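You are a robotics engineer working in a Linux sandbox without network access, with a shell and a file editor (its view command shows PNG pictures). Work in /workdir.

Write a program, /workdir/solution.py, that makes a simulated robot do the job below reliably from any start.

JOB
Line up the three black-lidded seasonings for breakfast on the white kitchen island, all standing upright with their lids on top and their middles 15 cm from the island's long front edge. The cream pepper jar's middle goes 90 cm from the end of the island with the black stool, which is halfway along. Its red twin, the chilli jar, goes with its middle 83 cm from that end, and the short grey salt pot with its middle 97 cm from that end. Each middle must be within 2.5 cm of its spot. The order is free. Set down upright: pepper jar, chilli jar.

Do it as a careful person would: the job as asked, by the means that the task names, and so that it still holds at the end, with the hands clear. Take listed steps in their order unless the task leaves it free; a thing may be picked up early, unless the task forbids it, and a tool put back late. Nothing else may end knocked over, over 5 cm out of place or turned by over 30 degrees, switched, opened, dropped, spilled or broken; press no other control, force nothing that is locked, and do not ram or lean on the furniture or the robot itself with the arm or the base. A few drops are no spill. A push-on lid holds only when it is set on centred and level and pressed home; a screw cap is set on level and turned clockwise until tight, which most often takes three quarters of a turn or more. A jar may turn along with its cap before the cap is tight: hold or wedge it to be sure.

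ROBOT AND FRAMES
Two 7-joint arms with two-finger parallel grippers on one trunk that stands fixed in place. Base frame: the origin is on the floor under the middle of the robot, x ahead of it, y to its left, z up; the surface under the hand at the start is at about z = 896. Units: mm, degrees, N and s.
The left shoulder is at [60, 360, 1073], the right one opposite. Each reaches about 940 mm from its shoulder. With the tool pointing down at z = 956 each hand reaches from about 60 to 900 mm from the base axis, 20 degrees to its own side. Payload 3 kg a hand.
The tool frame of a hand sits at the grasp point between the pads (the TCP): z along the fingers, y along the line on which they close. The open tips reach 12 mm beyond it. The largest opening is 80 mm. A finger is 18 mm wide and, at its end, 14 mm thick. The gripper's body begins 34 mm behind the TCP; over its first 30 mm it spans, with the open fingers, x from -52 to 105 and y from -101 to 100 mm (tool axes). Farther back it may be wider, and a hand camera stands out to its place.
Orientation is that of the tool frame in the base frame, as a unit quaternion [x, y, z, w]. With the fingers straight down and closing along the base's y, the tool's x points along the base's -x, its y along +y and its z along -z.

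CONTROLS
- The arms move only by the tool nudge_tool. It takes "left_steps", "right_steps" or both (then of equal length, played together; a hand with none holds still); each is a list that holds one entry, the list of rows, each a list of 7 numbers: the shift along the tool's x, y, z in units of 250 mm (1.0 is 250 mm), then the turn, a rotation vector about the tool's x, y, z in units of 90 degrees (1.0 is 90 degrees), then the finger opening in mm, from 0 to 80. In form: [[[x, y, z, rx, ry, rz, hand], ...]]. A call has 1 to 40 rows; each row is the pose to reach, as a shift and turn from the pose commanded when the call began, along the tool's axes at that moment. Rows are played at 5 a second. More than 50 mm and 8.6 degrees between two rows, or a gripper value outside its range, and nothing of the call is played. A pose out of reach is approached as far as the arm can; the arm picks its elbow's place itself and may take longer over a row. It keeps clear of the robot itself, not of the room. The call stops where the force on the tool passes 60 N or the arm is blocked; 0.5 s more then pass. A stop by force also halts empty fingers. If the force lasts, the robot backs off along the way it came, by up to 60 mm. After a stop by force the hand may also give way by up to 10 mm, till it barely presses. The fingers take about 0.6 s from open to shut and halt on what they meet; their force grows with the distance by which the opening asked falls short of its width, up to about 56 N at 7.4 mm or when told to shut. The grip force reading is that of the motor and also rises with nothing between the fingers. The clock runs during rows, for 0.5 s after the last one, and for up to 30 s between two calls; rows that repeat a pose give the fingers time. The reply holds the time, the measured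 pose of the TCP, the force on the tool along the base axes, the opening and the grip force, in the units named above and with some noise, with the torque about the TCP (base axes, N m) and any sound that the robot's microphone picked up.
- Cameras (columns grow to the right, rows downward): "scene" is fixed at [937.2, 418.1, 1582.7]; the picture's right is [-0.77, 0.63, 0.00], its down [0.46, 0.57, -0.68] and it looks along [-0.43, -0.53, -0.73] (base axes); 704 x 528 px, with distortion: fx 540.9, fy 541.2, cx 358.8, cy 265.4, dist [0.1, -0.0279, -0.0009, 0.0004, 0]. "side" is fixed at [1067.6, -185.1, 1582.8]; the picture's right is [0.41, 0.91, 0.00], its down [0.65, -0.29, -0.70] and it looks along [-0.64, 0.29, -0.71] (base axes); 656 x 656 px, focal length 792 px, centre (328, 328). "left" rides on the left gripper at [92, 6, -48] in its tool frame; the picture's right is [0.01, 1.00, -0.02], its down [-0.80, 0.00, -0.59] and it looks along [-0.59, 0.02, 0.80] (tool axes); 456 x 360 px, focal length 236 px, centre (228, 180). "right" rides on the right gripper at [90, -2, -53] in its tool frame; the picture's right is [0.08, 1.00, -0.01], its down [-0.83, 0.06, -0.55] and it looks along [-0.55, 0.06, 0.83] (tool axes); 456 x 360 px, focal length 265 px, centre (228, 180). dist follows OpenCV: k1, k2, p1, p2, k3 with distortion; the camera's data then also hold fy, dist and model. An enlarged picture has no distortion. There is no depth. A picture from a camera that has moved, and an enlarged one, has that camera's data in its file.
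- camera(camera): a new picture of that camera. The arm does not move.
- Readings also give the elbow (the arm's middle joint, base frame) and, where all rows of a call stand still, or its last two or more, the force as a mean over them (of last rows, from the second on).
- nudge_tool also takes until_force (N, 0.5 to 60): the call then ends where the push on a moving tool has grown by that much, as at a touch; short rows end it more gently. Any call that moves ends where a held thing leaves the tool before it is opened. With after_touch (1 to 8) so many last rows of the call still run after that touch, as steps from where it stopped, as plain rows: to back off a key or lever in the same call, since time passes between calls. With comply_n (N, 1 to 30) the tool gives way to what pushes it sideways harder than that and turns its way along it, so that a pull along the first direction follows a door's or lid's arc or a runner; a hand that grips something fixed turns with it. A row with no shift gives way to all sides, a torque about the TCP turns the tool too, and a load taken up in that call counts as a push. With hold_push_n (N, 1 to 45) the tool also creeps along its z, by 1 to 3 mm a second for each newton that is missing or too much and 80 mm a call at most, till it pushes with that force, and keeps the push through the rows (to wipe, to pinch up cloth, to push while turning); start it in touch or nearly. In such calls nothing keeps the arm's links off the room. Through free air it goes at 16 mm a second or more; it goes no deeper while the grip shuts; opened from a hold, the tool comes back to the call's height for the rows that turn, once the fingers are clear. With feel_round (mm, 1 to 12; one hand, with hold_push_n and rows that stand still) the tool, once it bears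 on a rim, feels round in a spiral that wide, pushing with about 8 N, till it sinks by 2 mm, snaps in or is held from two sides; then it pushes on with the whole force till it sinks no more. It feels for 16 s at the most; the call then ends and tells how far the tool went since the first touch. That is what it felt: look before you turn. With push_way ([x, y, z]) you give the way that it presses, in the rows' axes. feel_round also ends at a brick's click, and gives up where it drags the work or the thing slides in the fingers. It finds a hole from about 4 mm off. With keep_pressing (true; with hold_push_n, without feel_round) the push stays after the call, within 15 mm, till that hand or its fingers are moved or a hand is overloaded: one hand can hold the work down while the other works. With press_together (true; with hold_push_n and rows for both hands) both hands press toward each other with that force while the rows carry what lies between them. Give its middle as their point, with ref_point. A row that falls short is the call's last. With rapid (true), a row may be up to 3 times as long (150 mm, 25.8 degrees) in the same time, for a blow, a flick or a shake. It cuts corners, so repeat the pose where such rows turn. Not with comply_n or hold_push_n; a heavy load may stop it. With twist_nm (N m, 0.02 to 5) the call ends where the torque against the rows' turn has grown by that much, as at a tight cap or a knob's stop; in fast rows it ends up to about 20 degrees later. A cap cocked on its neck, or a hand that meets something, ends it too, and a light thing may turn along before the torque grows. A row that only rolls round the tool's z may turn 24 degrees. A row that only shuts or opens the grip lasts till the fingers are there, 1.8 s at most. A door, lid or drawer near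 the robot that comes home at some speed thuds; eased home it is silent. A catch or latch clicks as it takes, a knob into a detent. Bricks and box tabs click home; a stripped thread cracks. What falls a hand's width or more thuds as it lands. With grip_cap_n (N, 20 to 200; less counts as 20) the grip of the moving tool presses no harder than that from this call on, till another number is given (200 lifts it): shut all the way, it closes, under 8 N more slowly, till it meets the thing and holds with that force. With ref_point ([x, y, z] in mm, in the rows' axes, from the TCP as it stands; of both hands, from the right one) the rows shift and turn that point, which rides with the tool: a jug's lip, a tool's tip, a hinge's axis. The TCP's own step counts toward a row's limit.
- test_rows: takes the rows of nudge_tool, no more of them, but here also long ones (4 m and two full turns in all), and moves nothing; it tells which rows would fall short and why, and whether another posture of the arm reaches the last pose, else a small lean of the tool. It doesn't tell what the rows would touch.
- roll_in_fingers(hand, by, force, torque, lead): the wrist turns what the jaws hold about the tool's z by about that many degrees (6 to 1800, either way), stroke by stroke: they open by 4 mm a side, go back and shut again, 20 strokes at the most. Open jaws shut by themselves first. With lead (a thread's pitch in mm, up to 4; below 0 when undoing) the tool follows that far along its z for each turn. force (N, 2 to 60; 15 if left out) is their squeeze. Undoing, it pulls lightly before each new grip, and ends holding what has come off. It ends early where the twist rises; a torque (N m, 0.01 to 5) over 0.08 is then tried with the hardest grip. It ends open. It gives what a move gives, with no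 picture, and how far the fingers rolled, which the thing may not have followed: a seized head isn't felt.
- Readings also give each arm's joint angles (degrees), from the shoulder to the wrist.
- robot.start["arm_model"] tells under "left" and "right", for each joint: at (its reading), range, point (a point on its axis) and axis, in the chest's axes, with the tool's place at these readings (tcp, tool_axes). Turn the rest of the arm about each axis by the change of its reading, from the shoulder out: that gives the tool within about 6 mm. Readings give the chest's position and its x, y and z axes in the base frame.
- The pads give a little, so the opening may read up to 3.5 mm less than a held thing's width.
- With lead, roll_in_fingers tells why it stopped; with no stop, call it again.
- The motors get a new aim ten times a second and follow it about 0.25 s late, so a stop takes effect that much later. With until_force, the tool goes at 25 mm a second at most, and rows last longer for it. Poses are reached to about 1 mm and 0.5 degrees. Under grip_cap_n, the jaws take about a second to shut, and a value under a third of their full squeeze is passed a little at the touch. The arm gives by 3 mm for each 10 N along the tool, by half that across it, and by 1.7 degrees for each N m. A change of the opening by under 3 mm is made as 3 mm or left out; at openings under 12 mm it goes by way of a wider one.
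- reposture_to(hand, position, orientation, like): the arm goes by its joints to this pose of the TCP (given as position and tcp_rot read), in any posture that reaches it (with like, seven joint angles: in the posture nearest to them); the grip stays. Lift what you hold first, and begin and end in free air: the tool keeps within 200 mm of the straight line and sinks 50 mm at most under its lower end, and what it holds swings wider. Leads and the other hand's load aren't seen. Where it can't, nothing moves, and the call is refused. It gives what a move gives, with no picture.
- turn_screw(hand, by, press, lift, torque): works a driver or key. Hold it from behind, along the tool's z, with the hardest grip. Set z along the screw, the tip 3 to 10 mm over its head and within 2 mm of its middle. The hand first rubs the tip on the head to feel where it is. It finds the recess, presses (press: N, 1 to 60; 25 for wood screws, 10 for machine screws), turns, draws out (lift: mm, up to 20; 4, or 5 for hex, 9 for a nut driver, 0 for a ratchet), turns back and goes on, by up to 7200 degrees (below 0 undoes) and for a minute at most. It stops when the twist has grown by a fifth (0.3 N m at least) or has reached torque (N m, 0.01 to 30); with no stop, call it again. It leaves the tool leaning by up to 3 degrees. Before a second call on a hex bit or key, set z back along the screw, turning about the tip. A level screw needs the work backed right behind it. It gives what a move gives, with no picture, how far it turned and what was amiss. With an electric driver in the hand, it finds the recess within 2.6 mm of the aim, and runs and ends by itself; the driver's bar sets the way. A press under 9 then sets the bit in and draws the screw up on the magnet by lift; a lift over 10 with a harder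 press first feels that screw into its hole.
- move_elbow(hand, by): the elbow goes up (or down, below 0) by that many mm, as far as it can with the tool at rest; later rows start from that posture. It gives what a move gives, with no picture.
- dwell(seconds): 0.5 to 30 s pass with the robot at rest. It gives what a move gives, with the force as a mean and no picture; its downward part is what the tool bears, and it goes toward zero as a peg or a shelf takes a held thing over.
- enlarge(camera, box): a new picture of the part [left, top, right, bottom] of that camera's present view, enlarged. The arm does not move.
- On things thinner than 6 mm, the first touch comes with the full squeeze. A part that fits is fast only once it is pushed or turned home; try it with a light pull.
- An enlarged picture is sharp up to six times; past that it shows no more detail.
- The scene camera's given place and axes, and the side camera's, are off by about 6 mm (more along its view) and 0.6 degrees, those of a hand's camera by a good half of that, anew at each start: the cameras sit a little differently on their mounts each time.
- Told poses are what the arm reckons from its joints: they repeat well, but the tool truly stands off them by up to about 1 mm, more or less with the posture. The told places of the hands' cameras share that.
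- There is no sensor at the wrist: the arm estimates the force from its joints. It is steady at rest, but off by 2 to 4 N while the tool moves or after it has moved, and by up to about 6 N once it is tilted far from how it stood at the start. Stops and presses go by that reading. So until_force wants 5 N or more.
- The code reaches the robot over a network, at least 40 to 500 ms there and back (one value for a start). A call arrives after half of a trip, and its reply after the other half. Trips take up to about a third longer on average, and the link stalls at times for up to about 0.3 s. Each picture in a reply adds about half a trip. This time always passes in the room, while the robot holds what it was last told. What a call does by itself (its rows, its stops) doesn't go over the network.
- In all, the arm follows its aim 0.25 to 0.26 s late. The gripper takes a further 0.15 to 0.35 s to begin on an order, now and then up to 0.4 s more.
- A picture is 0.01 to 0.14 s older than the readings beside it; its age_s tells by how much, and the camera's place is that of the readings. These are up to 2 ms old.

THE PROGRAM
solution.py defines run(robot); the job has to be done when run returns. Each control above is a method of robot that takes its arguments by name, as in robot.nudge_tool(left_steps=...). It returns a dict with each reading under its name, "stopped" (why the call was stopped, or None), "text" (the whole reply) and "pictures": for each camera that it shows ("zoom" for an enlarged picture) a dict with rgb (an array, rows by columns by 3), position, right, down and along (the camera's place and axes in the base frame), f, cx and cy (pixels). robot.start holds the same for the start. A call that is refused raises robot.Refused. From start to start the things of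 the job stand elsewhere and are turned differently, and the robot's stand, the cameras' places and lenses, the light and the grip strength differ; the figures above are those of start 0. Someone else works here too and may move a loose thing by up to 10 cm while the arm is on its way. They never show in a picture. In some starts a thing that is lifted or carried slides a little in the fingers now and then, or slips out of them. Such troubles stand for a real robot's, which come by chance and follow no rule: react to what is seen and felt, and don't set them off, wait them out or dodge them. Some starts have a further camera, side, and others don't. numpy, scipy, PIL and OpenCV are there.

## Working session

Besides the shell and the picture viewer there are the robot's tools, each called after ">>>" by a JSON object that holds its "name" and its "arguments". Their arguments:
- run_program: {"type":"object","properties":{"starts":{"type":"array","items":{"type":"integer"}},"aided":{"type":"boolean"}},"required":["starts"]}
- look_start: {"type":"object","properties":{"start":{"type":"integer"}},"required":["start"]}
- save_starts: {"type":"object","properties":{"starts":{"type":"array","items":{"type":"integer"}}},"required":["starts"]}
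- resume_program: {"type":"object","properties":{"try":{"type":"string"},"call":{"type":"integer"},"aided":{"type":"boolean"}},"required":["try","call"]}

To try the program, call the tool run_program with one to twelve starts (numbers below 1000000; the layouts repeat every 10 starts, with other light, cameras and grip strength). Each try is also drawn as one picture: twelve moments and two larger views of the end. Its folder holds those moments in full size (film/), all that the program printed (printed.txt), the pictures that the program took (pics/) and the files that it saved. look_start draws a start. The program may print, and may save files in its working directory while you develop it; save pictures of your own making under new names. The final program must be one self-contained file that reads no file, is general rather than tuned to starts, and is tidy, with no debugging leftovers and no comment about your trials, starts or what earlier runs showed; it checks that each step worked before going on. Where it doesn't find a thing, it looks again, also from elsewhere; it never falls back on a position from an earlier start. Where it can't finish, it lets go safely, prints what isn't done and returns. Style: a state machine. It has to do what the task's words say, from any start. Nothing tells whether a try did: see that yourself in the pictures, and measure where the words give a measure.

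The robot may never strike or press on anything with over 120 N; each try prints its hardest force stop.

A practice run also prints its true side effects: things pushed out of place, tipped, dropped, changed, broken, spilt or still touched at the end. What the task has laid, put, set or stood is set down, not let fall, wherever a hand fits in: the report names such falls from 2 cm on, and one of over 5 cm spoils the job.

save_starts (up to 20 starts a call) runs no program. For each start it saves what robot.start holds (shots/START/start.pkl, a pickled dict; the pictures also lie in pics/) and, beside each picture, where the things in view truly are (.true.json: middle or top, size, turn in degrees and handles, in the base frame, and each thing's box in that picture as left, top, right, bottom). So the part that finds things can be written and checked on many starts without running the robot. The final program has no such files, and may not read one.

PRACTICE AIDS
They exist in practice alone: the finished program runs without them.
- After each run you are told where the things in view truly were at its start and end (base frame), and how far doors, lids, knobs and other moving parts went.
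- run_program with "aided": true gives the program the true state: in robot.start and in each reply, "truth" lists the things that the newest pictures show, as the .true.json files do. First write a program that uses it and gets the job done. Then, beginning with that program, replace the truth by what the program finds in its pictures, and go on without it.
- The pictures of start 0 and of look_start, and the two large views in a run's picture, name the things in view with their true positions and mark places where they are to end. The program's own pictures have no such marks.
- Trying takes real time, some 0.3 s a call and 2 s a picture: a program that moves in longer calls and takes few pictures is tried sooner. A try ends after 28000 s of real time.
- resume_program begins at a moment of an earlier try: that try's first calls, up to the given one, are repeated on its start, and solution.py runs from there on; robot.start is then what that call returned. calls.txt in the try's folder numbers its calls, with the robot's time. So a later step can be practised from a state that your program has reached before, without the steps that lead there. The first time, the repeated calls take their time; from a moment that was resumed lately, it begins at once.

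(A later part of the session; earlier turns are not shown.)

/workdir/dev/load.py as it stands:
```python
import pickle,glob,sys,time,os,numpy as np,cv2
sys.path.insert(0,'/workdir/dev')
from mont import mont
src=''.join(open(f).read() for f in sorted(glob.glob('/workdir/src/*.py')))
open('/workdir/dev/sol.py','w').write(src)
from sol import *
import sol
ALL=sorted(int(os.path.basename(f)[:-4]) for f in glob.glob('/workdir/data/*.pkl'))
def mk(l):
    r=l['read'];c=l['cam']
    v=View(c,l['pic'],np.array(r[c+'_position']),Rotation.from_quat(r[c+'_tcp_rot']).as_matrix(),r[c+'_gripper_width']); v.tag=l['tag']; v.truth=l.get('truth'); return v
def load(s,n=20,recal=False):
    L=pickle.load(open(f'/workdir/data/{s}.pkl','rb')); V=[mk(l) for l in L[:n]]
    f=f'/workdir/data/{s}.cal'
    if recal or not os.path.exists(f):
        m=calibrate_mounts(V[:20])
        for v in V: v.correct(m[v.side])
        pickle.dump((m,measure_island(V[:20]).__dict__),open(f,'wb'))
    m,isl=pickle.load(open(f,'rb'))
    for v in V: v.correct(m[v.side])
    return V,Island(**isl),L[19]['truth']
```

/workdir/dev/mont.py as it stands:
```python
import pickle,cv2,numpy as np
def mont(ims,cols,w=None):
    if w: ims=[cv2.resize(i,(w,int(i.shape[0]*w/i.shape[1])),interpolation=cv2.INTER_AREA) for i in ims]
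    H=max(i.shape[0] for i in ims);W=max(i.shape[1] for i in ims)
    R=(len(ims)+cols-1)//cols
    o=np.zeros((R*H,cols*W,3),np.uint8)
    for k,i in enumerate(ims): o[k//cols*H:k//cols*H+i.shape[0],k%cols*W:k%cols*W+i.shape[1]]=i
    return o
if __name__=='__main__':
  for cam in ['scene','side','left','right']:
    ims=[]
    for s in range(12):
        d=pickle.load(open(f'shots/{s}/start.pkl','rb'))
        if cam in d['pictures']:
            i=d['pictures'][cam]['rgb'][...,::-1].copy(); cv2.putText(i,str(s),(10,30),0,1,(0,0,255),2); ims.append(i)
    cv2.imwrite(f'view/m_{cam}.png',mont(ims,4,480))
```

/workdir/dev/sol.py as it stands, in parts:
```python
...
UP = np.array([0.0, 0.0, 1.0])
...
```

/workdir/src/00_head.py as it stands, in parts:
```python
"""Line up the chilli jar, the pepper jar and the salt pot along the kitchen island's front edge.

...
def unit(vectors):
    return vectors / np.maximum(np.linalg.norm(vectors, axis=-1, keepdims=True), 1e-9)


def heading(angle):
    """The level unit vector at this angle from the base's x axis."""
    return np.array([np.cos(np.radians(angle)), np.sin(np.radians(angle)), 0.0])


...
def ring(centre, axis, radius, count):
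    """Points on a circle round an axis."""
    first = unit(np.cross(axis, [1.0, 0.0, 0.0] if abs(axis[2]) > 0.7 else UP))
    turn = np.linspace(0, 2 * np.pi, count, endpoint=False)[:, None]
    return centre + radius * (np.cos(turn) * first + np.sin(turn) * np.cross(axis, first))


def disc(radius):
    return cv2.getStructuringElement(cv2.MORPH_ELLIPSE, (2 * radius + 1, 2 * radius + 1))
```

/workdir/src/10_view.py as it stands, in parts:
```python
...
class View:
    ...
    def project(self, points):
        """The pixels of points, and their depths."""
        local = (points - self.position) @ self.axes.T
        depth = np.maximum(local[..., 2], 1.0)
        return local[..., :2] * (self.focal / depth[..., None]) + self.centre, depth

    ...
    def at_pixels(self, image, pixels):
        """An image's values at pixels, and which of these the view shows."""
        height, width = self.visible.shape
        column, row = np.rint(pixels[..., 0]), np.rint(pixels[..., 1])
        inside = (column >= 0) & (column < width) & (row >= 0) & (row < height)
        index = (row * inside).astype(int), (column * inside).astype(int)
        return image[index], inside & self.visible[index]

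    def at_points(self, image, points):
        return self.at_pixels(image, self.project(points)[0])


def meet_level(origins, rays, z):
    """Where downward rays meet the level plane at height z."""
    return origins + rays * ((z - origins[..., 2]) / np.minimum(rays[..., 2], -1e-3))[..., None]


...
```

```bash
cd /workdir; cat > src/30_map.py <<'E'
# ------------------------------------------------------------------- what stands on the island

CELL = 6.0
GRID_ORIGIN = np.array([360.0, -1020.0])
GRID = GRID_ORIGIN + CELL * np.moveaxis(np.mgrid[:140, :341], 0, -1)
LEVELS = np.arange(0.0, 300.0, CELL)


def grid_at(z):
    return np.dstack([GRID, np.full(GRID.shape[:2], z)])


def bare_reach(view):
    """For each pixel, how many pixels it lies from anything but bare worktop."""
    grey = view.colour.mean(axis=2)
    detail = cv2.GaussianBlur(grey, (0, 0), 0.6) - cv2.GaussianBlur(grey, (0, 0), 2.5)
    plain = (view.value > 0.55) & (view.tint < 0.11) & view.visible
    grain = 1.5 * np.median(abs(detail[plain])) if plain.any() else 0.0
    marked = (~plain | (abs(detail) > max(0.022, 4 * grain))).astype(np.uint8)
    _, labels, stats, _ = cv2.connectedComponentsWithStats(marked)
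    marked[stats[labels, cv2.CC_STAT_AREA] < 6] = 0
    marked = cv2.morphologyEx(marked, cv2.MORPH_CLOSE, disc(3))
    return cv2.distanceTransform(1 - marked, cv2.DIST_L2, 3)


def map_heights(views, island):
    """The height of what stands on each cell. Space is empty where views see bare top through it."""
    reaches = [bare_reach(view) for view in views]
    margin = island.margin(grid_at(island.z))
    near = margin > -50
    heights = np.zeros(near.sum())
    for level in LEVELS[1:]:
        points = grid_at(island.z + level)[near]
        seen, bare = np.zeros((2, len(points)))
        for view, reach in zip(views, reaches):
            pixels, depth = view.project(points)
            distance, shown = view.at_pixels(reach, pixels)
            behind = meet_level(view.position, points - view.position, island.z)
            shown &= island.margin(behind) > 25
            seen += shown
            bare += shown & (distance * depth / view.focal > 0.9 * CELL)
        heights[(seen >= 3) & (bare < 2) & (bare < 0.2 * seen)] = level
    result = np.zeros(GRID.shape[:2])
    result[near] = heights
    return result


E
cat > dev/t2.py <<'E'
from load import *
def draw(H,T,k=2):
    im=cv2.applyColorMap(np.uint8(np.clip(H/300*255,0,255)),cv2.COLORMAP_TURBO); im[H==0]=255
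    im=cv2.resize(im,None,fx=k,fy=k,interpolation=cv2.INTER_NEAREST)
    for n,t in T.items():
        if 'centre' in t and 'yaw' in t and 'size' in t:
            p=cv2.boxPoints((t['centre'][:2],t['size'][:2],t['yaw'])); p=((p-GRID_ORIGIN)/CELL+.5)*k
            cv2.polylines(im,[np.int32(p[:,::-1])],True,(0,0,0),1)
    return im
if __name__=='__main__':
  ims=[]
  for s in map(int,sys.argv[1:]):
    V,I,T=load(s); t0=time.time(); H=map_heights(V,I); print(s,time.time()-t0)
    ims.append(draw(H,T,3)[50:,60:-60])
  cv2.imwrite('../view/a.png',mont(ims,2))
  o=[]
  for v in V[1:20:2]:
    i=v.rgb[...,::-1].copy(); m=bare_reach(v)==0; i[m]=i[m]*.6+np.array([100,0,100]); o.append(i)
  cv2.imwrite('../view/b.png',mont([o[k] for k in (0,1,4,5,6,7,8,9)],4,400))
E
cd dev; python3 t2.py 1 2 6 8 5 3
```

```text
1 2.141402006149292
2 2.2025527954101562
6 2.085674524307251
8 2.0359339714050293
5 1.9403679370880127
3 2.022922992706299
```

View /workdir/view/a.png

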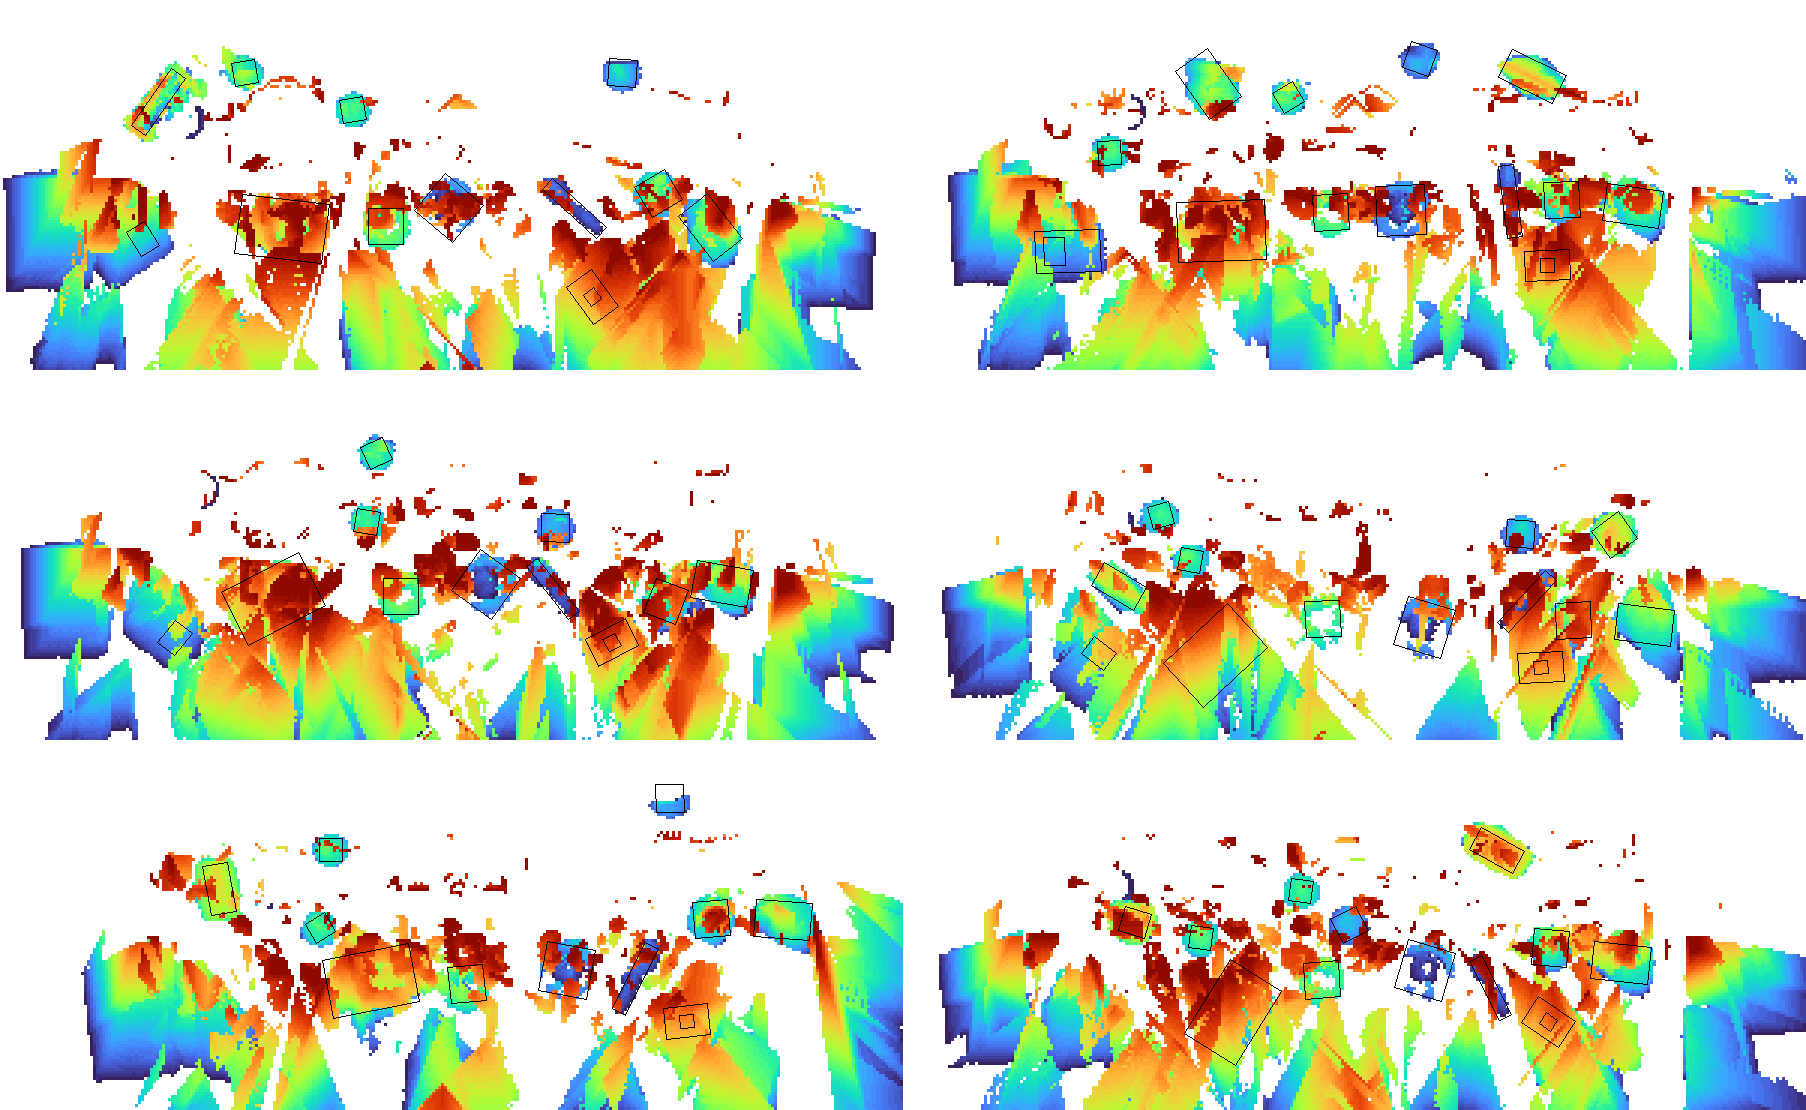

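View /workdir/view/b.png

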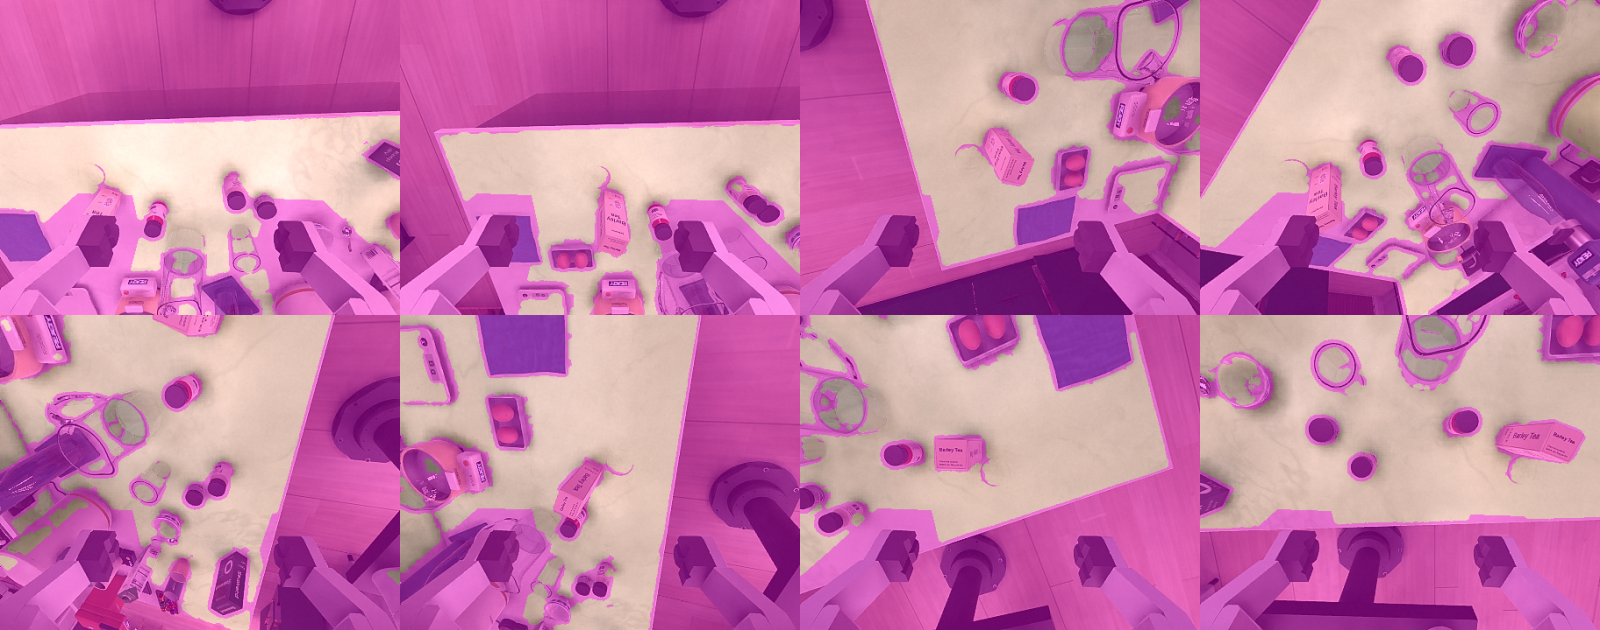

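```bash
cd /workdir; python3 - <<'E'
s=open('src/30_map.py').read()
i=s.index('def bare_reach')
s=s[:i]+'''def without_specks(mask, area):
    """The mask without its regions of fewer pixels than this."""
    _, labels, stats, _ = cv2.connectedComponentsWithStats(mask.astype(np.uint8), connectivity=4)
    return mask & (stats[labels, cv2.CC_STAT_AREA] >= area)


def distance_from(mask):
    return cv2.distanceTransform((~mask).astype(np.uint8), cv2.DIST_L2, 3)


def clutter_distances(view):
    """For each pixel, its distances from anything but bare worktop, and from anything dark."""
    grey = view.colour.mean(axis=2)
    detail = cv2.GaussianBlur(grey, (0, 0), 0.6) - cv2.GaussianBlur(grey, (0, 0), 2.5)
    plain = (view.value > 0.55) & (view.tint < 0.11) & view.visible
    grain = 1.5 * np.median(abs(detail[plain])) if plain.any() else 0.0
    marked = without_specks(~plain | (abs(detail) > max(DT, 4 * grain)), 6)
    marked = cv2.morphologyEx(marked.astype(np.uint8), cv2.MORPH_CLOSE, disc(3)) > 0
    bare = without_specks(~marked, HOLE)
    return np.dstack([distance_from(~bare), distance_from((detail < -0.05) | (grey < 0.45))])


DT, HOLE, TB, ALLOW = 0.018, 1500, 0.3, 1.5
def map_heights(views, island):
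    """The height of what stands on each cell of the grid.

    Space is empty where views see bare worktop through it. What is left counts if it is borne from
    below, or if it is dark from all sides, as the rim of a clear glass is.
    """
    distances = [clutter_distances(view) for view in views]
    near = island.margin(grid_at(island.z)) > -40
    heights, gap = np.zeros((2, near.sum()))
    for level in LEVELS[1:]:
        points = grid_at(island.z + level)[near]
        seen, bare, dark = np.zeros((3, len(points)))
        for view, distance in zip(views, distances):
            pixels, depth = view.project(points)
            reach, shown = view.at_pixels(distance, pixels)
            from_clutter, from_dark = reach.T * depth / view.focal
            shown &= island.margin(meet_level(view.position, points - view.position, island.z)) > 12
            seen += shown
            bare += shown & (from_clutter > 0.8 * CELL)
            dark += shown & (from_dark < 0.8 * CELL)
        gap = np.maximum(0, gap + (bare + 0.3) / (seen + 0.5) - TB)
        borne = (gap < ALLOW) & (seen >= 2)
        rim = (dark >= 5) & (dark >= 0.85 * seen)
        heights[(bare < 2) & (bare < 0.2 * seen) & (borne | rim)] = level
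    result = np.zeros(GRID.shape[:2])
    result[near] = heights
    return result


'''
open('src/30_map.py','w').write(s)
E
cd dev; python3 t2.py 1 2 6 8 5 3 >/dev/null
```

```text
Traceback (most recent call last):
  File "/workdir/dev/t2.py", line 18, in <module>
    i=v.rgb[...,::-1].copy(); m=bare_reach(v)==0; i[m]=i[m]*.6+np.array([100,0,100]); o.append(i)
                                ^^^^^^^^^^
NameError: name 'bare_reach' is not defined
```

View /workdir/view/a.png

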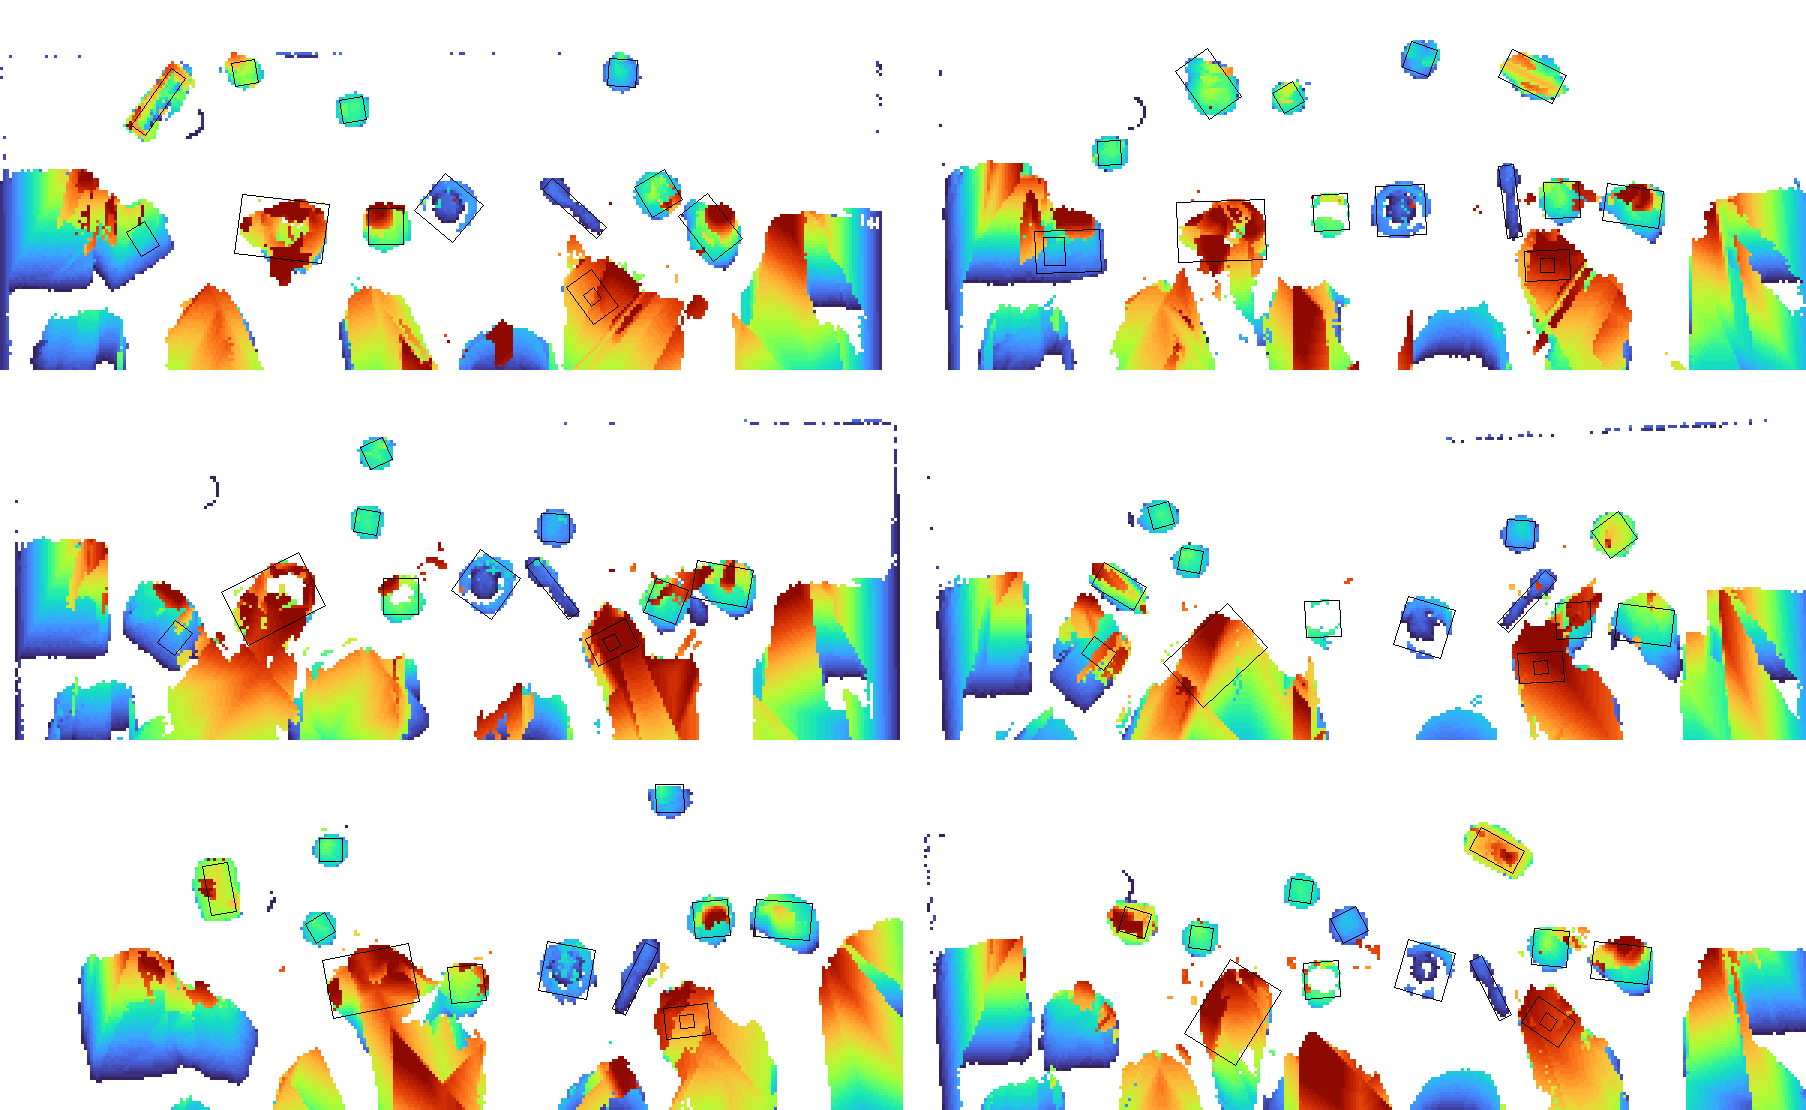

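```bash
cd /workdir; python3 - <<'E'
s=open('src/30_map.py').read()
i=s.index('def distance_from')
s=s[:i]+'''def clutter_distance(view):
    """For each pixel, its distance from anything but bare worktop."""
    grey = view.colour.mean(axis=2)
    detail = cv2.GaussianBlur(grey, (0, 0), 0.6) - cv2.GaussianBlur(grey, (0, 0), 2.5)
    plain = (view.value > 0.55) & (view.tint < 0.11) & view.visible
    grain = 1.5 * np.median(abs(detail[plain])) if plain.any() else 0.0
    marked = without_specks(~plain | (abs(detail) > max(DT, GR * grain)), 6)
    marked = cv2.morphologyEx(marked.astype(np.uint8), cv2.MORPH_CLOSE, disc(3)) > 0
    return cv2.distanceTransform(without_specks(~marked, HOLE).astype(np.uint8), cv2.DIST_L2, 3)


def filled_columns(heights, island):
    """Points that fill the space under a height map."""
    rows, columns, levels = np.nonzero((LEVELS <= heights[..., None]) & (heights[..., None] > 0))
    return np.c_[GRID[rows, columns], island.z + LEVELS[levels]]


def covered_by(view, points, spread):
    """The mask of the pixels that lie within so many pixels of the points' images."""
    pixels = view.project(points)[0]
    pixels = np.rint(pixels[view.at_pixels(view.value, pixels)[1]]).astype(int)
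    mask = np.zeros(view.visible.shape, np.uint8)
    mask[pixels[:, 1], pixels[:, 0]] = 1
    return cv2.dilate(mask, disc(spread)) > 0


def before_worktop(view, points, island):
    """Which points have the mapped part of the worktop behind them in this view."""
    behind = meet_level(view.position, points - view.position, island.z)
    return (island.margin(behind) > 15) & (behind[:, 0] < GRID[-1, 0, 0])


DT, HOLE, TB, ALLOW, GR, NU, RAD, SP = 0.018, 1500, 0.3, 1.5, 4, 3, 0.8, 3
def map_heights(views, island):
    """The height of what stands on each cell of the grid.

    Space is empty where views see bare worktop through it. What is left counts if it is borne from
    below, or if several views show something there that nothing else explains: a clear glass's rim.
    """
    distances = [clutter_distance(view) for view in views]
    cells = np.argwhere(island.margin(grid_at(island.z)) > -40)
    heights, gap, floating = np.zeros(GRID.shape[:2]), np.zeros(len(cells)), {}
    for level in LEVELS[1:]:
        points = grid_at(island.z + level)[tuple(cells.T)]
        seen, bare = np.zeros((2, len(cells)))
        for view, distance in zip(views, distances):
            pixels, depth = view.project(points)
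            reach, shown = view.at_pixels(distance, pixels)
            shown &= before_worktop(view, points, island)
            seen += shown
            bare += shown & (reach * depth / view.focal > RAD * CELL)
        gap = np.maximum(0, gap + (bare + 0.3) / (seen + 0.5) - TB)
        left = (seen >= 2) & (bare < 2) & (bare < 0.2 * seen)
        heights[tuple(cells[left & (gap < ALLOW)].T)] = level
        floating[level] = cells[left & (gap >= ALLOW)]

    borne = filled_columns(heights, island)
    unexplained = [(distance < 2) & ~covered_by(view, borne, SP) for view, distance in zip(views, distances)]
    for level, cells in floating.items():
        points = grid_at(island.z + level)[tuple(cells.T)]
        witnesses = sum(np.logical_and(*view.at_points(mask, points)) & before_worktop(view, points, island)
                        for view, mask in zip(views, unexplained))
        np.maximum.at(heights, tuple(cells[witnesses >= NU].T), level)
    return heights


'''
open('src/30_map.py','w').write(s)
E
cd dev; sed -i '/^  o=\[\]/,$d' t2.py; cat > t3.py <<'E'
from load import *
from scipy.spatial import cKDTree
from multiprocessing import Pool
def score(H,I,T,s):
    P=filled_columns(H,I); tree=cKDTree(P); miss={}; foot=np.zeros(H.shape,np.uint8)
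    for n,t in T.items():
        if not('centre' in t and 'yaw' in t and 'foot_top_z' in t): continue
        c=np.array(t['centre']); top=t['foot_top_z'][1]
        p=cv2.boxPoints((t['centre'][:2],t['size'][:2],t['yaw'])); cv2.fillConvexPoly(foot,np.int32(np.rint((p-GRID_ORIGIN)/CELL))[:,::-1].copy(),1)
        h=heading(t['yaw'])
        if n in('drinking glass','used capsule bowl','tea cup') or 'noodle' in n: pts=ring(np.r_[c[:2],top],UP,t['size'][1]/2,24)
        elif 'mug' in n: pts=ring(np.r_[c[:2],top]-h*(t['size'][0]-t['size'][1])/2,UP,t['size'][1]/2,24)
        elif 'jug' in n: pts=ring(np.r_[c[:2],top]-h*18,UP,50,24)
        elif 'box' in n or 'book' in n: pts=np.c_[p,[top]*4]
        elif 'pouch' in n: pts=np.r_[c[:2],top]+np.linspace(-.5,.5,5)[:,None]*h*t['size'][0]
        else: continue
        pts=pts[I.depth(pts)<380]
        if len(pts): miss[n.split()[-1]]=max(miss.get(n.split()[-1],0),tree.query(pts)[0].max())
    if s%10==8: cv2.circle(foot,(int((520+1020)/6),int((785-360)/6)),8,1,-1)
    G=grid_at(I.z); zone=(I.depth(G)<330)&(abs(G@I.leftward-(I.ends['left']-900))<540)
    ph=(ndimage.distance_transform_edt(1-foot)*CELL>16)&(H>30)&zone
    return miss,ph.sum()
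def job(a):
    s,par=a
    for k,v in par.items(): setattr(sol,k,v)
    V,I,T=load(s); return score(map_heights(V,I),I,T,s)
if __name__=='__main__':
  cv2.setNumThreads(1)
  for par in eval(sys.argv[1]):
    with Pool(2) as p: R=p.map(job,[(s,par) for s in ALL])
    names=sorted({n for m,_ in R for n in m})
    print(par,'phantom',[int(r[1]) for r in R]); print('    ',{n:sorted([round(m[n]) for m,_ in R if n in m])[-3:] for n in names})
E
export OMP_NUM_THREADS=1 OPENBLAS_NUM_THREADS=1; python3 t3.py "[{},dict(NU=4),dict(NU=2),dict(DT=0.013,GR=3.5),dict(DT=0.013,GR=3.5,ALLOW=.8),dict(DT=0.013,GR=3.5,ALLOW=.8,NU=4),dict(RAD=1.1,NU=4),dict(DT=0.010,GR=3.5,ALLOW=.8,NU=4)]"
```

```text
{} phantom [22, 29, 3, 33, 2, 6, 9, 8, 25, 9, 2, 64, 4, 22]
     {'book': [4], 'bowl': [34, 42, 47], 'box': [3, 4, 4], 'cup': [5, 5, 5], 'glass': [14, 14, 22], 'jug': [19, 24, 26], 'mug': [5, 5, 5], 'pouch': [5, 5, 6]}
{'NU': 4} phantom [22, 29, 3, 33, 2, 6, 9, 8, 22, 6, 2, 63, 2, 22]
     {'book': [4], 'bowl': [34, 42, 47], 'box': [3, 4, 4], 'cup': [5, 5, 5], 'glass': [14, 19, 22], 'jug': [19, 24, 26], 'mug': [5, 5, 5], 'pouch': [5, 5, 6]}
{'NU': 2} phantom [41, 40, 17, 52, 27, 18, 36, 30, 77, 26, 29, 81, 13, 42]
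     {'book': [4], 'bowl': [34, 42, 47], 'box': [3, 4, 4], 'cup': [5, 5, 5], 'glass': [11, 11, 14], 'jug': [19, 24, 26], 'mug': [5, 5, 5], 'pouch': [5, 5, 6]}
{'DT': 0.013, 'GR': 3.5} phantom [23, 37, 4, 39, 6, 15, 15, 12, 40, 23, 4, 83, 8, 42]
     {'book': [4], 'bowl': [24, 26, 32], 'box': [3, 4, 4], 'cup': [5, 5, 5], 'glass': [7, 10, 18], 'jug': [18, 19, 24], 'mug': [5, 5, 5], 'pouch': [4, 5, 6]}
{'DT': 0.013, 'GR': 3.5, 'ALLOW': 0.8} phantom [21, 29, 2, 34, 5, 10, 13, 11, 34, 19, 2, 69, 6, 30]
     {'book': [4], 'bowl': [26, 29, 32], 'box': [3, 4, 4], 'cup': [5, 5, 5], 'glass': [11, 14, 19], 'jug': [18, 19, 25], 'mug': [5, 5, 5], 'pouch': [4, 5, 6]}
{'DT': 0.013, 'GR': 3.5, 'ALLOW': 0.8, 'NU': 4} phantom [21, 29, 2, 34, 4, 9, 13, 10, 31, 12, 2, 68, 3, 30]
     {'book': [4], 'bowl': [26, 29, 32], 'box': [3, 4, 4], 'cup': [5, 5, 5], 'glass': [14, 19, 31], 'jug': [18, 19, 25], 'mug': [5, 5, 5], 'pouch': [4, 5, 6]}
{'RAD': 1.1, 'NU': 4} phantom [30, 52, 11, 56, 12, 18, 14, 15, 37, 15, 16, 107, 7, 58]
     {'book': [4], 'bowl': [26, 29, 32], 'box': [3, 4, 4], 'cup': [5, 5, 5], 'glass': [7, 8, 42], 'jug': [17, 18, 23], 'mug': [5, 5, 5], 'pouch': [4, 4, 5]}
{'DT': 0.01, 'GR': 3.5, 'ALLOW': 0.8, 'NU': 4} phantom [21, 29, 2, 34, 4, 11, 13, 10, 31, 12, 2, 68, 6, 32]
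     {'book': [4], 'bowl': [26, 29, 32], 'box': [3, 4, 4], 'cup': [5, 5, 5], 'glass': [14, 19, 28], 'jug': [18, 19, 25], 'mug': [5, 5, 5], 'pouch': [4, 5, 6]}
```

```bash
cd /workdir; cat > src/40_jars.py <<'E'
# ------------------------------------------------------------------------------ the seasonings

@dataclass(frozen=True, eq=False)
class Jar:
    """A seasoning: the middle of its lid's face, the direction from foot to lid, and its sizes."""
    top: np.ndarray
    axis: np.ndarray
    height: float
    lid_radius: float
    lid_depth: float

    @property
    def radius(self):
        return 1.06 * self.lid_radius

    @property
    def upright(self):
        return self.axis[2] > 0.9

    @property
    def middle(self):
        return self.below_top(self.height / 2)

    def below_top(self, distance):
        return self.top - distance * self.axis

    def placed(self, spot, axis=UP):
        """This jar standing or lying with its middle over a spot on the worktop."""
        rise = self.height / 2 if abs(axis[2]) > 0.9 else self.radius
        return replace(self, top=spot + rise * UP + self.height / 2 * axis, axis=axis)

    def lid_rims(self):
        return np.vstack([ring(self.below_top(down), self.axis, self.lid_radius, 32)
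                          for down in (0, self.lid_depth)])

    def surface(self):
        return np.vstack([ring(self.below_top(down), self.axis, self.radius, 10)
                          for down in np.linspace(0, self.height, 3)] + [self.below_top(self.height)])

    def distance(self, points):
        offset = points - self.middle
        along = offset @ self.axis
        across = np.sqrt(np.maximum((offset ** 2).sum(axis=-1) - along ** 2, 0))
        return np.hypot(np.maximum(across - self.radius, 0), np.maximum(abs(along) - self.height / 2, 0))


# Rough shapes to start the search from; the true sizes are measured.
TALL_JAR = Jar(np.zeros(3), UP, 90.0, 21.5, 18.0)
SHORT_POT = Jar(np.zeros(3), UP, 40.0, 26.5, 12.0)


def blackness(view):
    return np.clip((0.62 - view.value) / 0.15, 0, 1) * (view.value * view.tint < 0.12)


def mean_over_views(views, images, points):
    """The mean of the images at each point, over the views that show it."""
    samples = [view.at_points(image, points) for view, image in zip(views, images)]
    total = sum(values * shown for values, shown in samples)
    return total / np.maximum(sum(shown.astype(int) for _, shown in samples), min(2, len(views)))


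def black_spots(views, island, level, radius):
    """Places at this level that are black from all sides, about as wide as a lid."""
    points = grid_at(island.z + level)
    black = mean_over_views(views, [blackness(view) for view in views], points) ** 2
    inner, outer = (disc(round(factor * radius / CELL)) for factor in (0.8, 1.7))
    core = cv2.filter2D(black, -1, inner / inner.sum())
    contrast = core - cv2.filter2D(black, -1, outer / outer.sum())
    peaks = (contrast == ndimage.maximum_filter(contrast, 7)) & (core > 0.45) & (contrast > 0.12)
    return points[peaks & (island.margin(points) > -30)]


def lid_edges(view, jar, search):
    """Where the lid's outline is in a view, looking this far to either side of where it should be.

    Gives the rim points on the outline, the outward normals, the edge pixels, and which are clear.
    """
    pixels, depths = view.project(jar.lid_rims())
    indices = cv2.convexHull(pixels.astype(np.float32), returnPoints=False)[:, 0]
    outline, per_mm = pixels[indices], view.focal / depths.mean()
    sides = unit(np.roll(outline, -1, axis=0) - outline)
    normals = unit(sides + np.roll(sides, 1, axis=0))[:, ::-1] * [1, -1]
    offsets = np.linspace(-1, 1, 41) * (search * per_mm + 1)
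    probes = outline[:, None] + offsets[:, None] * normals[:, None]
    inside, outside = (cv2.remap(view.value, (probes + shift * normals[:, None]).astype(np.float32),
                                 None, cv2.INTER_LINEAR) for shift in (-1.5, 1.5))
    rise = (outside - inside) * (inside < 0.6)
    weight = np.maximum(rise - 0.8 * rise.max(axis=1, keepdims=True), 0) + 1e-9
    edges = outline + (weight @ offsets / weight.sum(axis=1))[:, None] * normals
    shown = view.at_pixels(view.value, probes)[1].all(axis=1) & (depths.min() > 30)
    return indices[shown], normals[shown], edges[shown], rise.max(axis=1)[shown] > 0.1


def fit_lid(views, jar, sizes_too=False):
    """Fit a jar to its lid's outlines. Gives the jar and the share of the outlines that agrees."""
    def varied(numbers):
        x, y, taller, wider, deeper = np.r_[numbers, 0, 0, 0][:5]
        return Jar(jar.top + [x, y, taller], jar.axis, jar.height + taller,
                   jar.lid_radius + wider, jar.lid_depth + deeper)

    def misses(numbers):
        rims, parts = varied(numbers).lid_rims(), []
        for view, (indices, normals, edges, clear) in zip(views, found):
            pixels, depths = view.project(rims[indices])
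            parts.append((((pixels - edges) * normals).sum(axis=1) * depths / view.focal)[clear])
        return np.concatenate(parts)

    for search in (9.0, 5.0, 3.0):
        found = [lid_edges(view, jar, search) for view in views]
        if sum(clear.sum() for *_, clear in found) < 12:
            return jar, 0.0
        fit = least_squares(misses, np.zeros(5 if sizes_too else 2), loss="cauchy", f_scale=search / 4,
                            bounds=(-search, search))
        jar = varied(fit.x)
    return jar, (abs(fit.fun) < 2.0).sum() / sum(len(clear) for *_, clear in found)


def name_by_colour(views, jar):
    """Which seasoning has the colours that the views show on this jar's body, if any."""
    downs = np.linspace(jar.lid_depth + 4, jar.height - 3, 12)
    outward = np.tile(ring(np.zeros(3), jar.axis, 1.0, 24), (len(downs), 1))
    points = np.repeat([jar.below_top(down) for down in downs], 24, axis=0) + jar.lid_radius * outward
    samples = []
    for view in views:
        colours, shown = view.at_points(view.colour, points)
        samples.append(colours[shown & ((unit(view.position - points) * outward).sum(axis=1) > 0.35)])
    red, green, blue = np.vstack(samples).T
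    if len(red) < 20:
        return None
    global DBG
    DBG=np.round([np.mean(red > 1.6 * green + 0.05),np.median(red),np.median(green/red),np.median(blue/red)],2)
    if np.mean(red > 1.6 * green + 0.05) > 0.15:
        return "chilli jar" if jar.height > 65 else None
    if np.median(red) < 0.35 or not 0.85 < np.median(green) / np.median(red) < 1.12:
        return None
    return "pepper jar" if jar.height > 65 else "salt pot"


def standing_jars(views, island, shape, sizes_too):
    """Upright jars of about this shape, each with the share of its lid's outlines that agrees."""
    for spot in black_spots(views, island, shape.height - shape.lid_depth / 2, shape.lid_radius):
        jar, share = fit_lid(views, shape.placed(np.r_[spot[:2], island.z]), sizes_too)
        yield jar, share


E
cat > dev/t4.py <<'E'
from load import *
N={'white pepper jar':'pepper jar','chilli jar':'chilli jar','salt pot':'salt pot'}
for s in ALL:
    V,I,T=load(s); t0=time.time(); out=[];bad=[]
    for sh in (TALL_JAR,SHORT_POT):
        for j,share in standing_jars(V,I,sh,True):
            n=name_by_colour(V,j); k=min(N,key=lambda k:np.linalg.norm(j.middle-T[k]['centre'])); e=j.top-[*T[k]['centre'][:2],T[k]['foot_top_z'][1]]
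            if np.linalg.norm(e)<8: out.append(f"{k[:3]}{'' if N[k]==n else ' WRONG'} {share:.2f} e{np.round(e,0)} r{j.lid_radius/T[k]['size'][0]*2:.2f} d{j.lid_depth:.0f} {sol.DBG}")
            else: bad.append((round(float(share),2),n,round(j.height),round(j.lid_radius),round(j.lid_depth),int(j.top[0]),int(j.top[1])))
    print(s,' | '.join(out).replace('  ',' '),len(bad),max(bad,key=lambda b:b[0]),round(time.time()-t0,1))
E
cd dev; python3 t4.py
```

```text
0 whi 0.89 e[-1. -1. -3.] r0.92 d16 [0.  0.68 0.96 0.88] | chi 0.93 e[-1. 0. -3.] r0.90 d17 [0.18 0.63 0.94 0.86] | sal 0.96 e[-0. -1. -3.] r0.90 d11 [0.  0.58 0.99 0.98] 20 (0.6, 'pepper jar', 73, 30, 4, 989, 412) 2.7
1 whi 0.91 e[-0. -1. 1.] r0.91 d16 [0.  0.73 0.98 0.9 ] | chi 0.96 e[-0. -0. 2.] r0.90 d17 [0.16 0.67 0.95 0.89] | sal 0.96 e[ 1. -2. 1.] r0.91 d11 [0.  0.55 0.99 1.01] 14 (0.61, None, 82, 38, 5, 928, 527) 1.9
2 whi 1.00 e[ 0. -0. -3.] r0.88 d17 [0.  0.84 0.97 0.88] | chi 0.96 e[ 0. -0. -4.] r0.89 d17 [0.18 0.91 0.96 0.91] | sal 0.96 e[ 0. -1. -4.] r0.91 d11 [0.  0.63 1.  1. ] 12 (0.46, 'pepper jar', 91, 35, 1, 639, -280) 1.7
3 whi 0.97 e[ 0. -0. -1.] r0.90 d18 [0.  0.78 0.97 0.91] | chi 0.93 e[ 1. -0. -0.] r0.92 d18 [0.15 0.85 0.96 0.89] | sal 0.95 e[ 1. -0. -1.] r0.91 d12 [0.  0.55 1.  0.99] 6 (0.48, None, 81, 35, 1, 905, 553) 1.1
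4 whi 0.88 e[ 0. -1. -2.] r0.91 d17 [0.  0.77 0.97 0.91] | chi 0.90 e[-0. -1. -3.] r0.92 d17 [0.21 0.77 0.94 0.91] | sal 0.91 e[-1. -1. 1.] r0.90 d12 [0.  0.57 1.  1.01] 18 (0.58, None, 85, 37, 2, 812, 555) 2.4
5 chi 0.90 e[ 1. -1. -3.] r0.91 d17 [0.23 0.64 0.94 0.88] | whi 0.95 e[ 1. -1. -2.] r0.91 d17 [0.  0.69 0.97 0.91] | sal 0.83 e[ 1. -0. -2.] r0.93 d9 [0.  0.52 0.99 0.99] 20 (0.57, None, 82, 36, 1, 820, 680) 2.4
6 chi 0.92 e[ 0. -0. -1.] r0.90 d18 [0.18 0.64 0.95 0.85] | whi 1.00 e[ 0. -0. -1.] r0.90 d17 [0.  0.71 0.98 0.89] | sal 0.94 e[-0. -1. -1.] r0.91 d11 [0.  0.55 0.99 0.97] 18 (0.64, None, 82, 35, 7, 889, 559) 2.3
7 whi 0.95 e[-0. -1. 2.] r0.89 d18 [0.  0.82 0.98 0.91] | chi 0.99 e[-0. -0. 3.] r0.89 d18 [0.18 0.86 0.97 0.89] | sal 0.92 e[ 1. -0. -0.] r0.92 d12 [0.  0.65 1.  0.99] 12 (0.45, 'pepper jar', 106, 15, 28, 1138, -661) 1.9
8 whi 0.88 e[ 2. -1. -6.] r0.89 d17 [0.  0.85 0.99 0.94] | chi WRONG 0.78 e[ 1. 0. -6.] r0.90 d17 [0.12 0.76 0.97 0.92] | sal 0.88 e[-1. -0. 1.] r0.90 d10 [0.  0.59 1.  1.01] 8 (0.41, None, 89, 36, 1, 964, 598) 1.1
9 whi 0.97 e[-1. 0. 2.] r0.89 d17 [0.  0.85 0.98 0.91] | chi 0.89 e[-0. 0. 1.] r0.91 d17 [0.16 0.85 0.96 0.89] | sal 0.85 e[ 1. 0. -2.] r0.91 d11 [0.  0.69 1.  1. ] 9 (0.43, None, 30, 22, 1, 1116, 426) 1.4
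12 whi 0.96 e[ 0. -1. -2.] r0.87 d17 [0.  0.78 0.97 0.88] | chi 0.95 e[ 0. -1. -3.] r0.89 d17 [0.19 0.8 0.95 0.88] | sal 0.92 e[ 1. -0. -3.] r0.91 d11 [0.  0.57 1.  1.01] 16 (0.51, None, 79, 35, 10, 875, 575) 2.0
13 whi 0.97 e[-0. -1. -0.] r0.89 d17 [0.  0.79 0.98 0.92] | chi WRONG 0.94 e[-0. -0. -1.] r0.91 d16 [0.11 0.78 0.95 0.88] | sal 0.96 e[ 0. -1. -1.] r0.90 d11 [0.  0.53 1.  1. ] 12 (0.34, 'pepper jar', 91, 27, 11, 1210, 828) 2.2
15 chi 0.99 e[ 1. 0. -5.] r0.90 d16 [0.17 0.84 0.96 0.88] | whi 1.00 e[ 1. 0. -4.] r0.90 d16 [0.  0.92 0.98 0.9 ] | sal 0.93 e[ 1. 1. -3.] r0.91 d11 [0.  0.59 0.99 0.99] 12 (0.64, None, 82, 38, 6, 820, 681) 1.6
18 whi 0.97 e[-1. -0. 3.] r0.90 d17 [0.  0.71 0.97 0.92] | chi 0.86 e[-2. 0. 2.] r0.91 d17 [0.16 0.65 0.95 0.9 ] | sal 0.95 e[-2. 1. 1.] r0.92 d11 [0.  0.49 0.99 1. ] 25 (0.64, 'pepper jar', 73, 31, 5, 957, 439) 3.4
```

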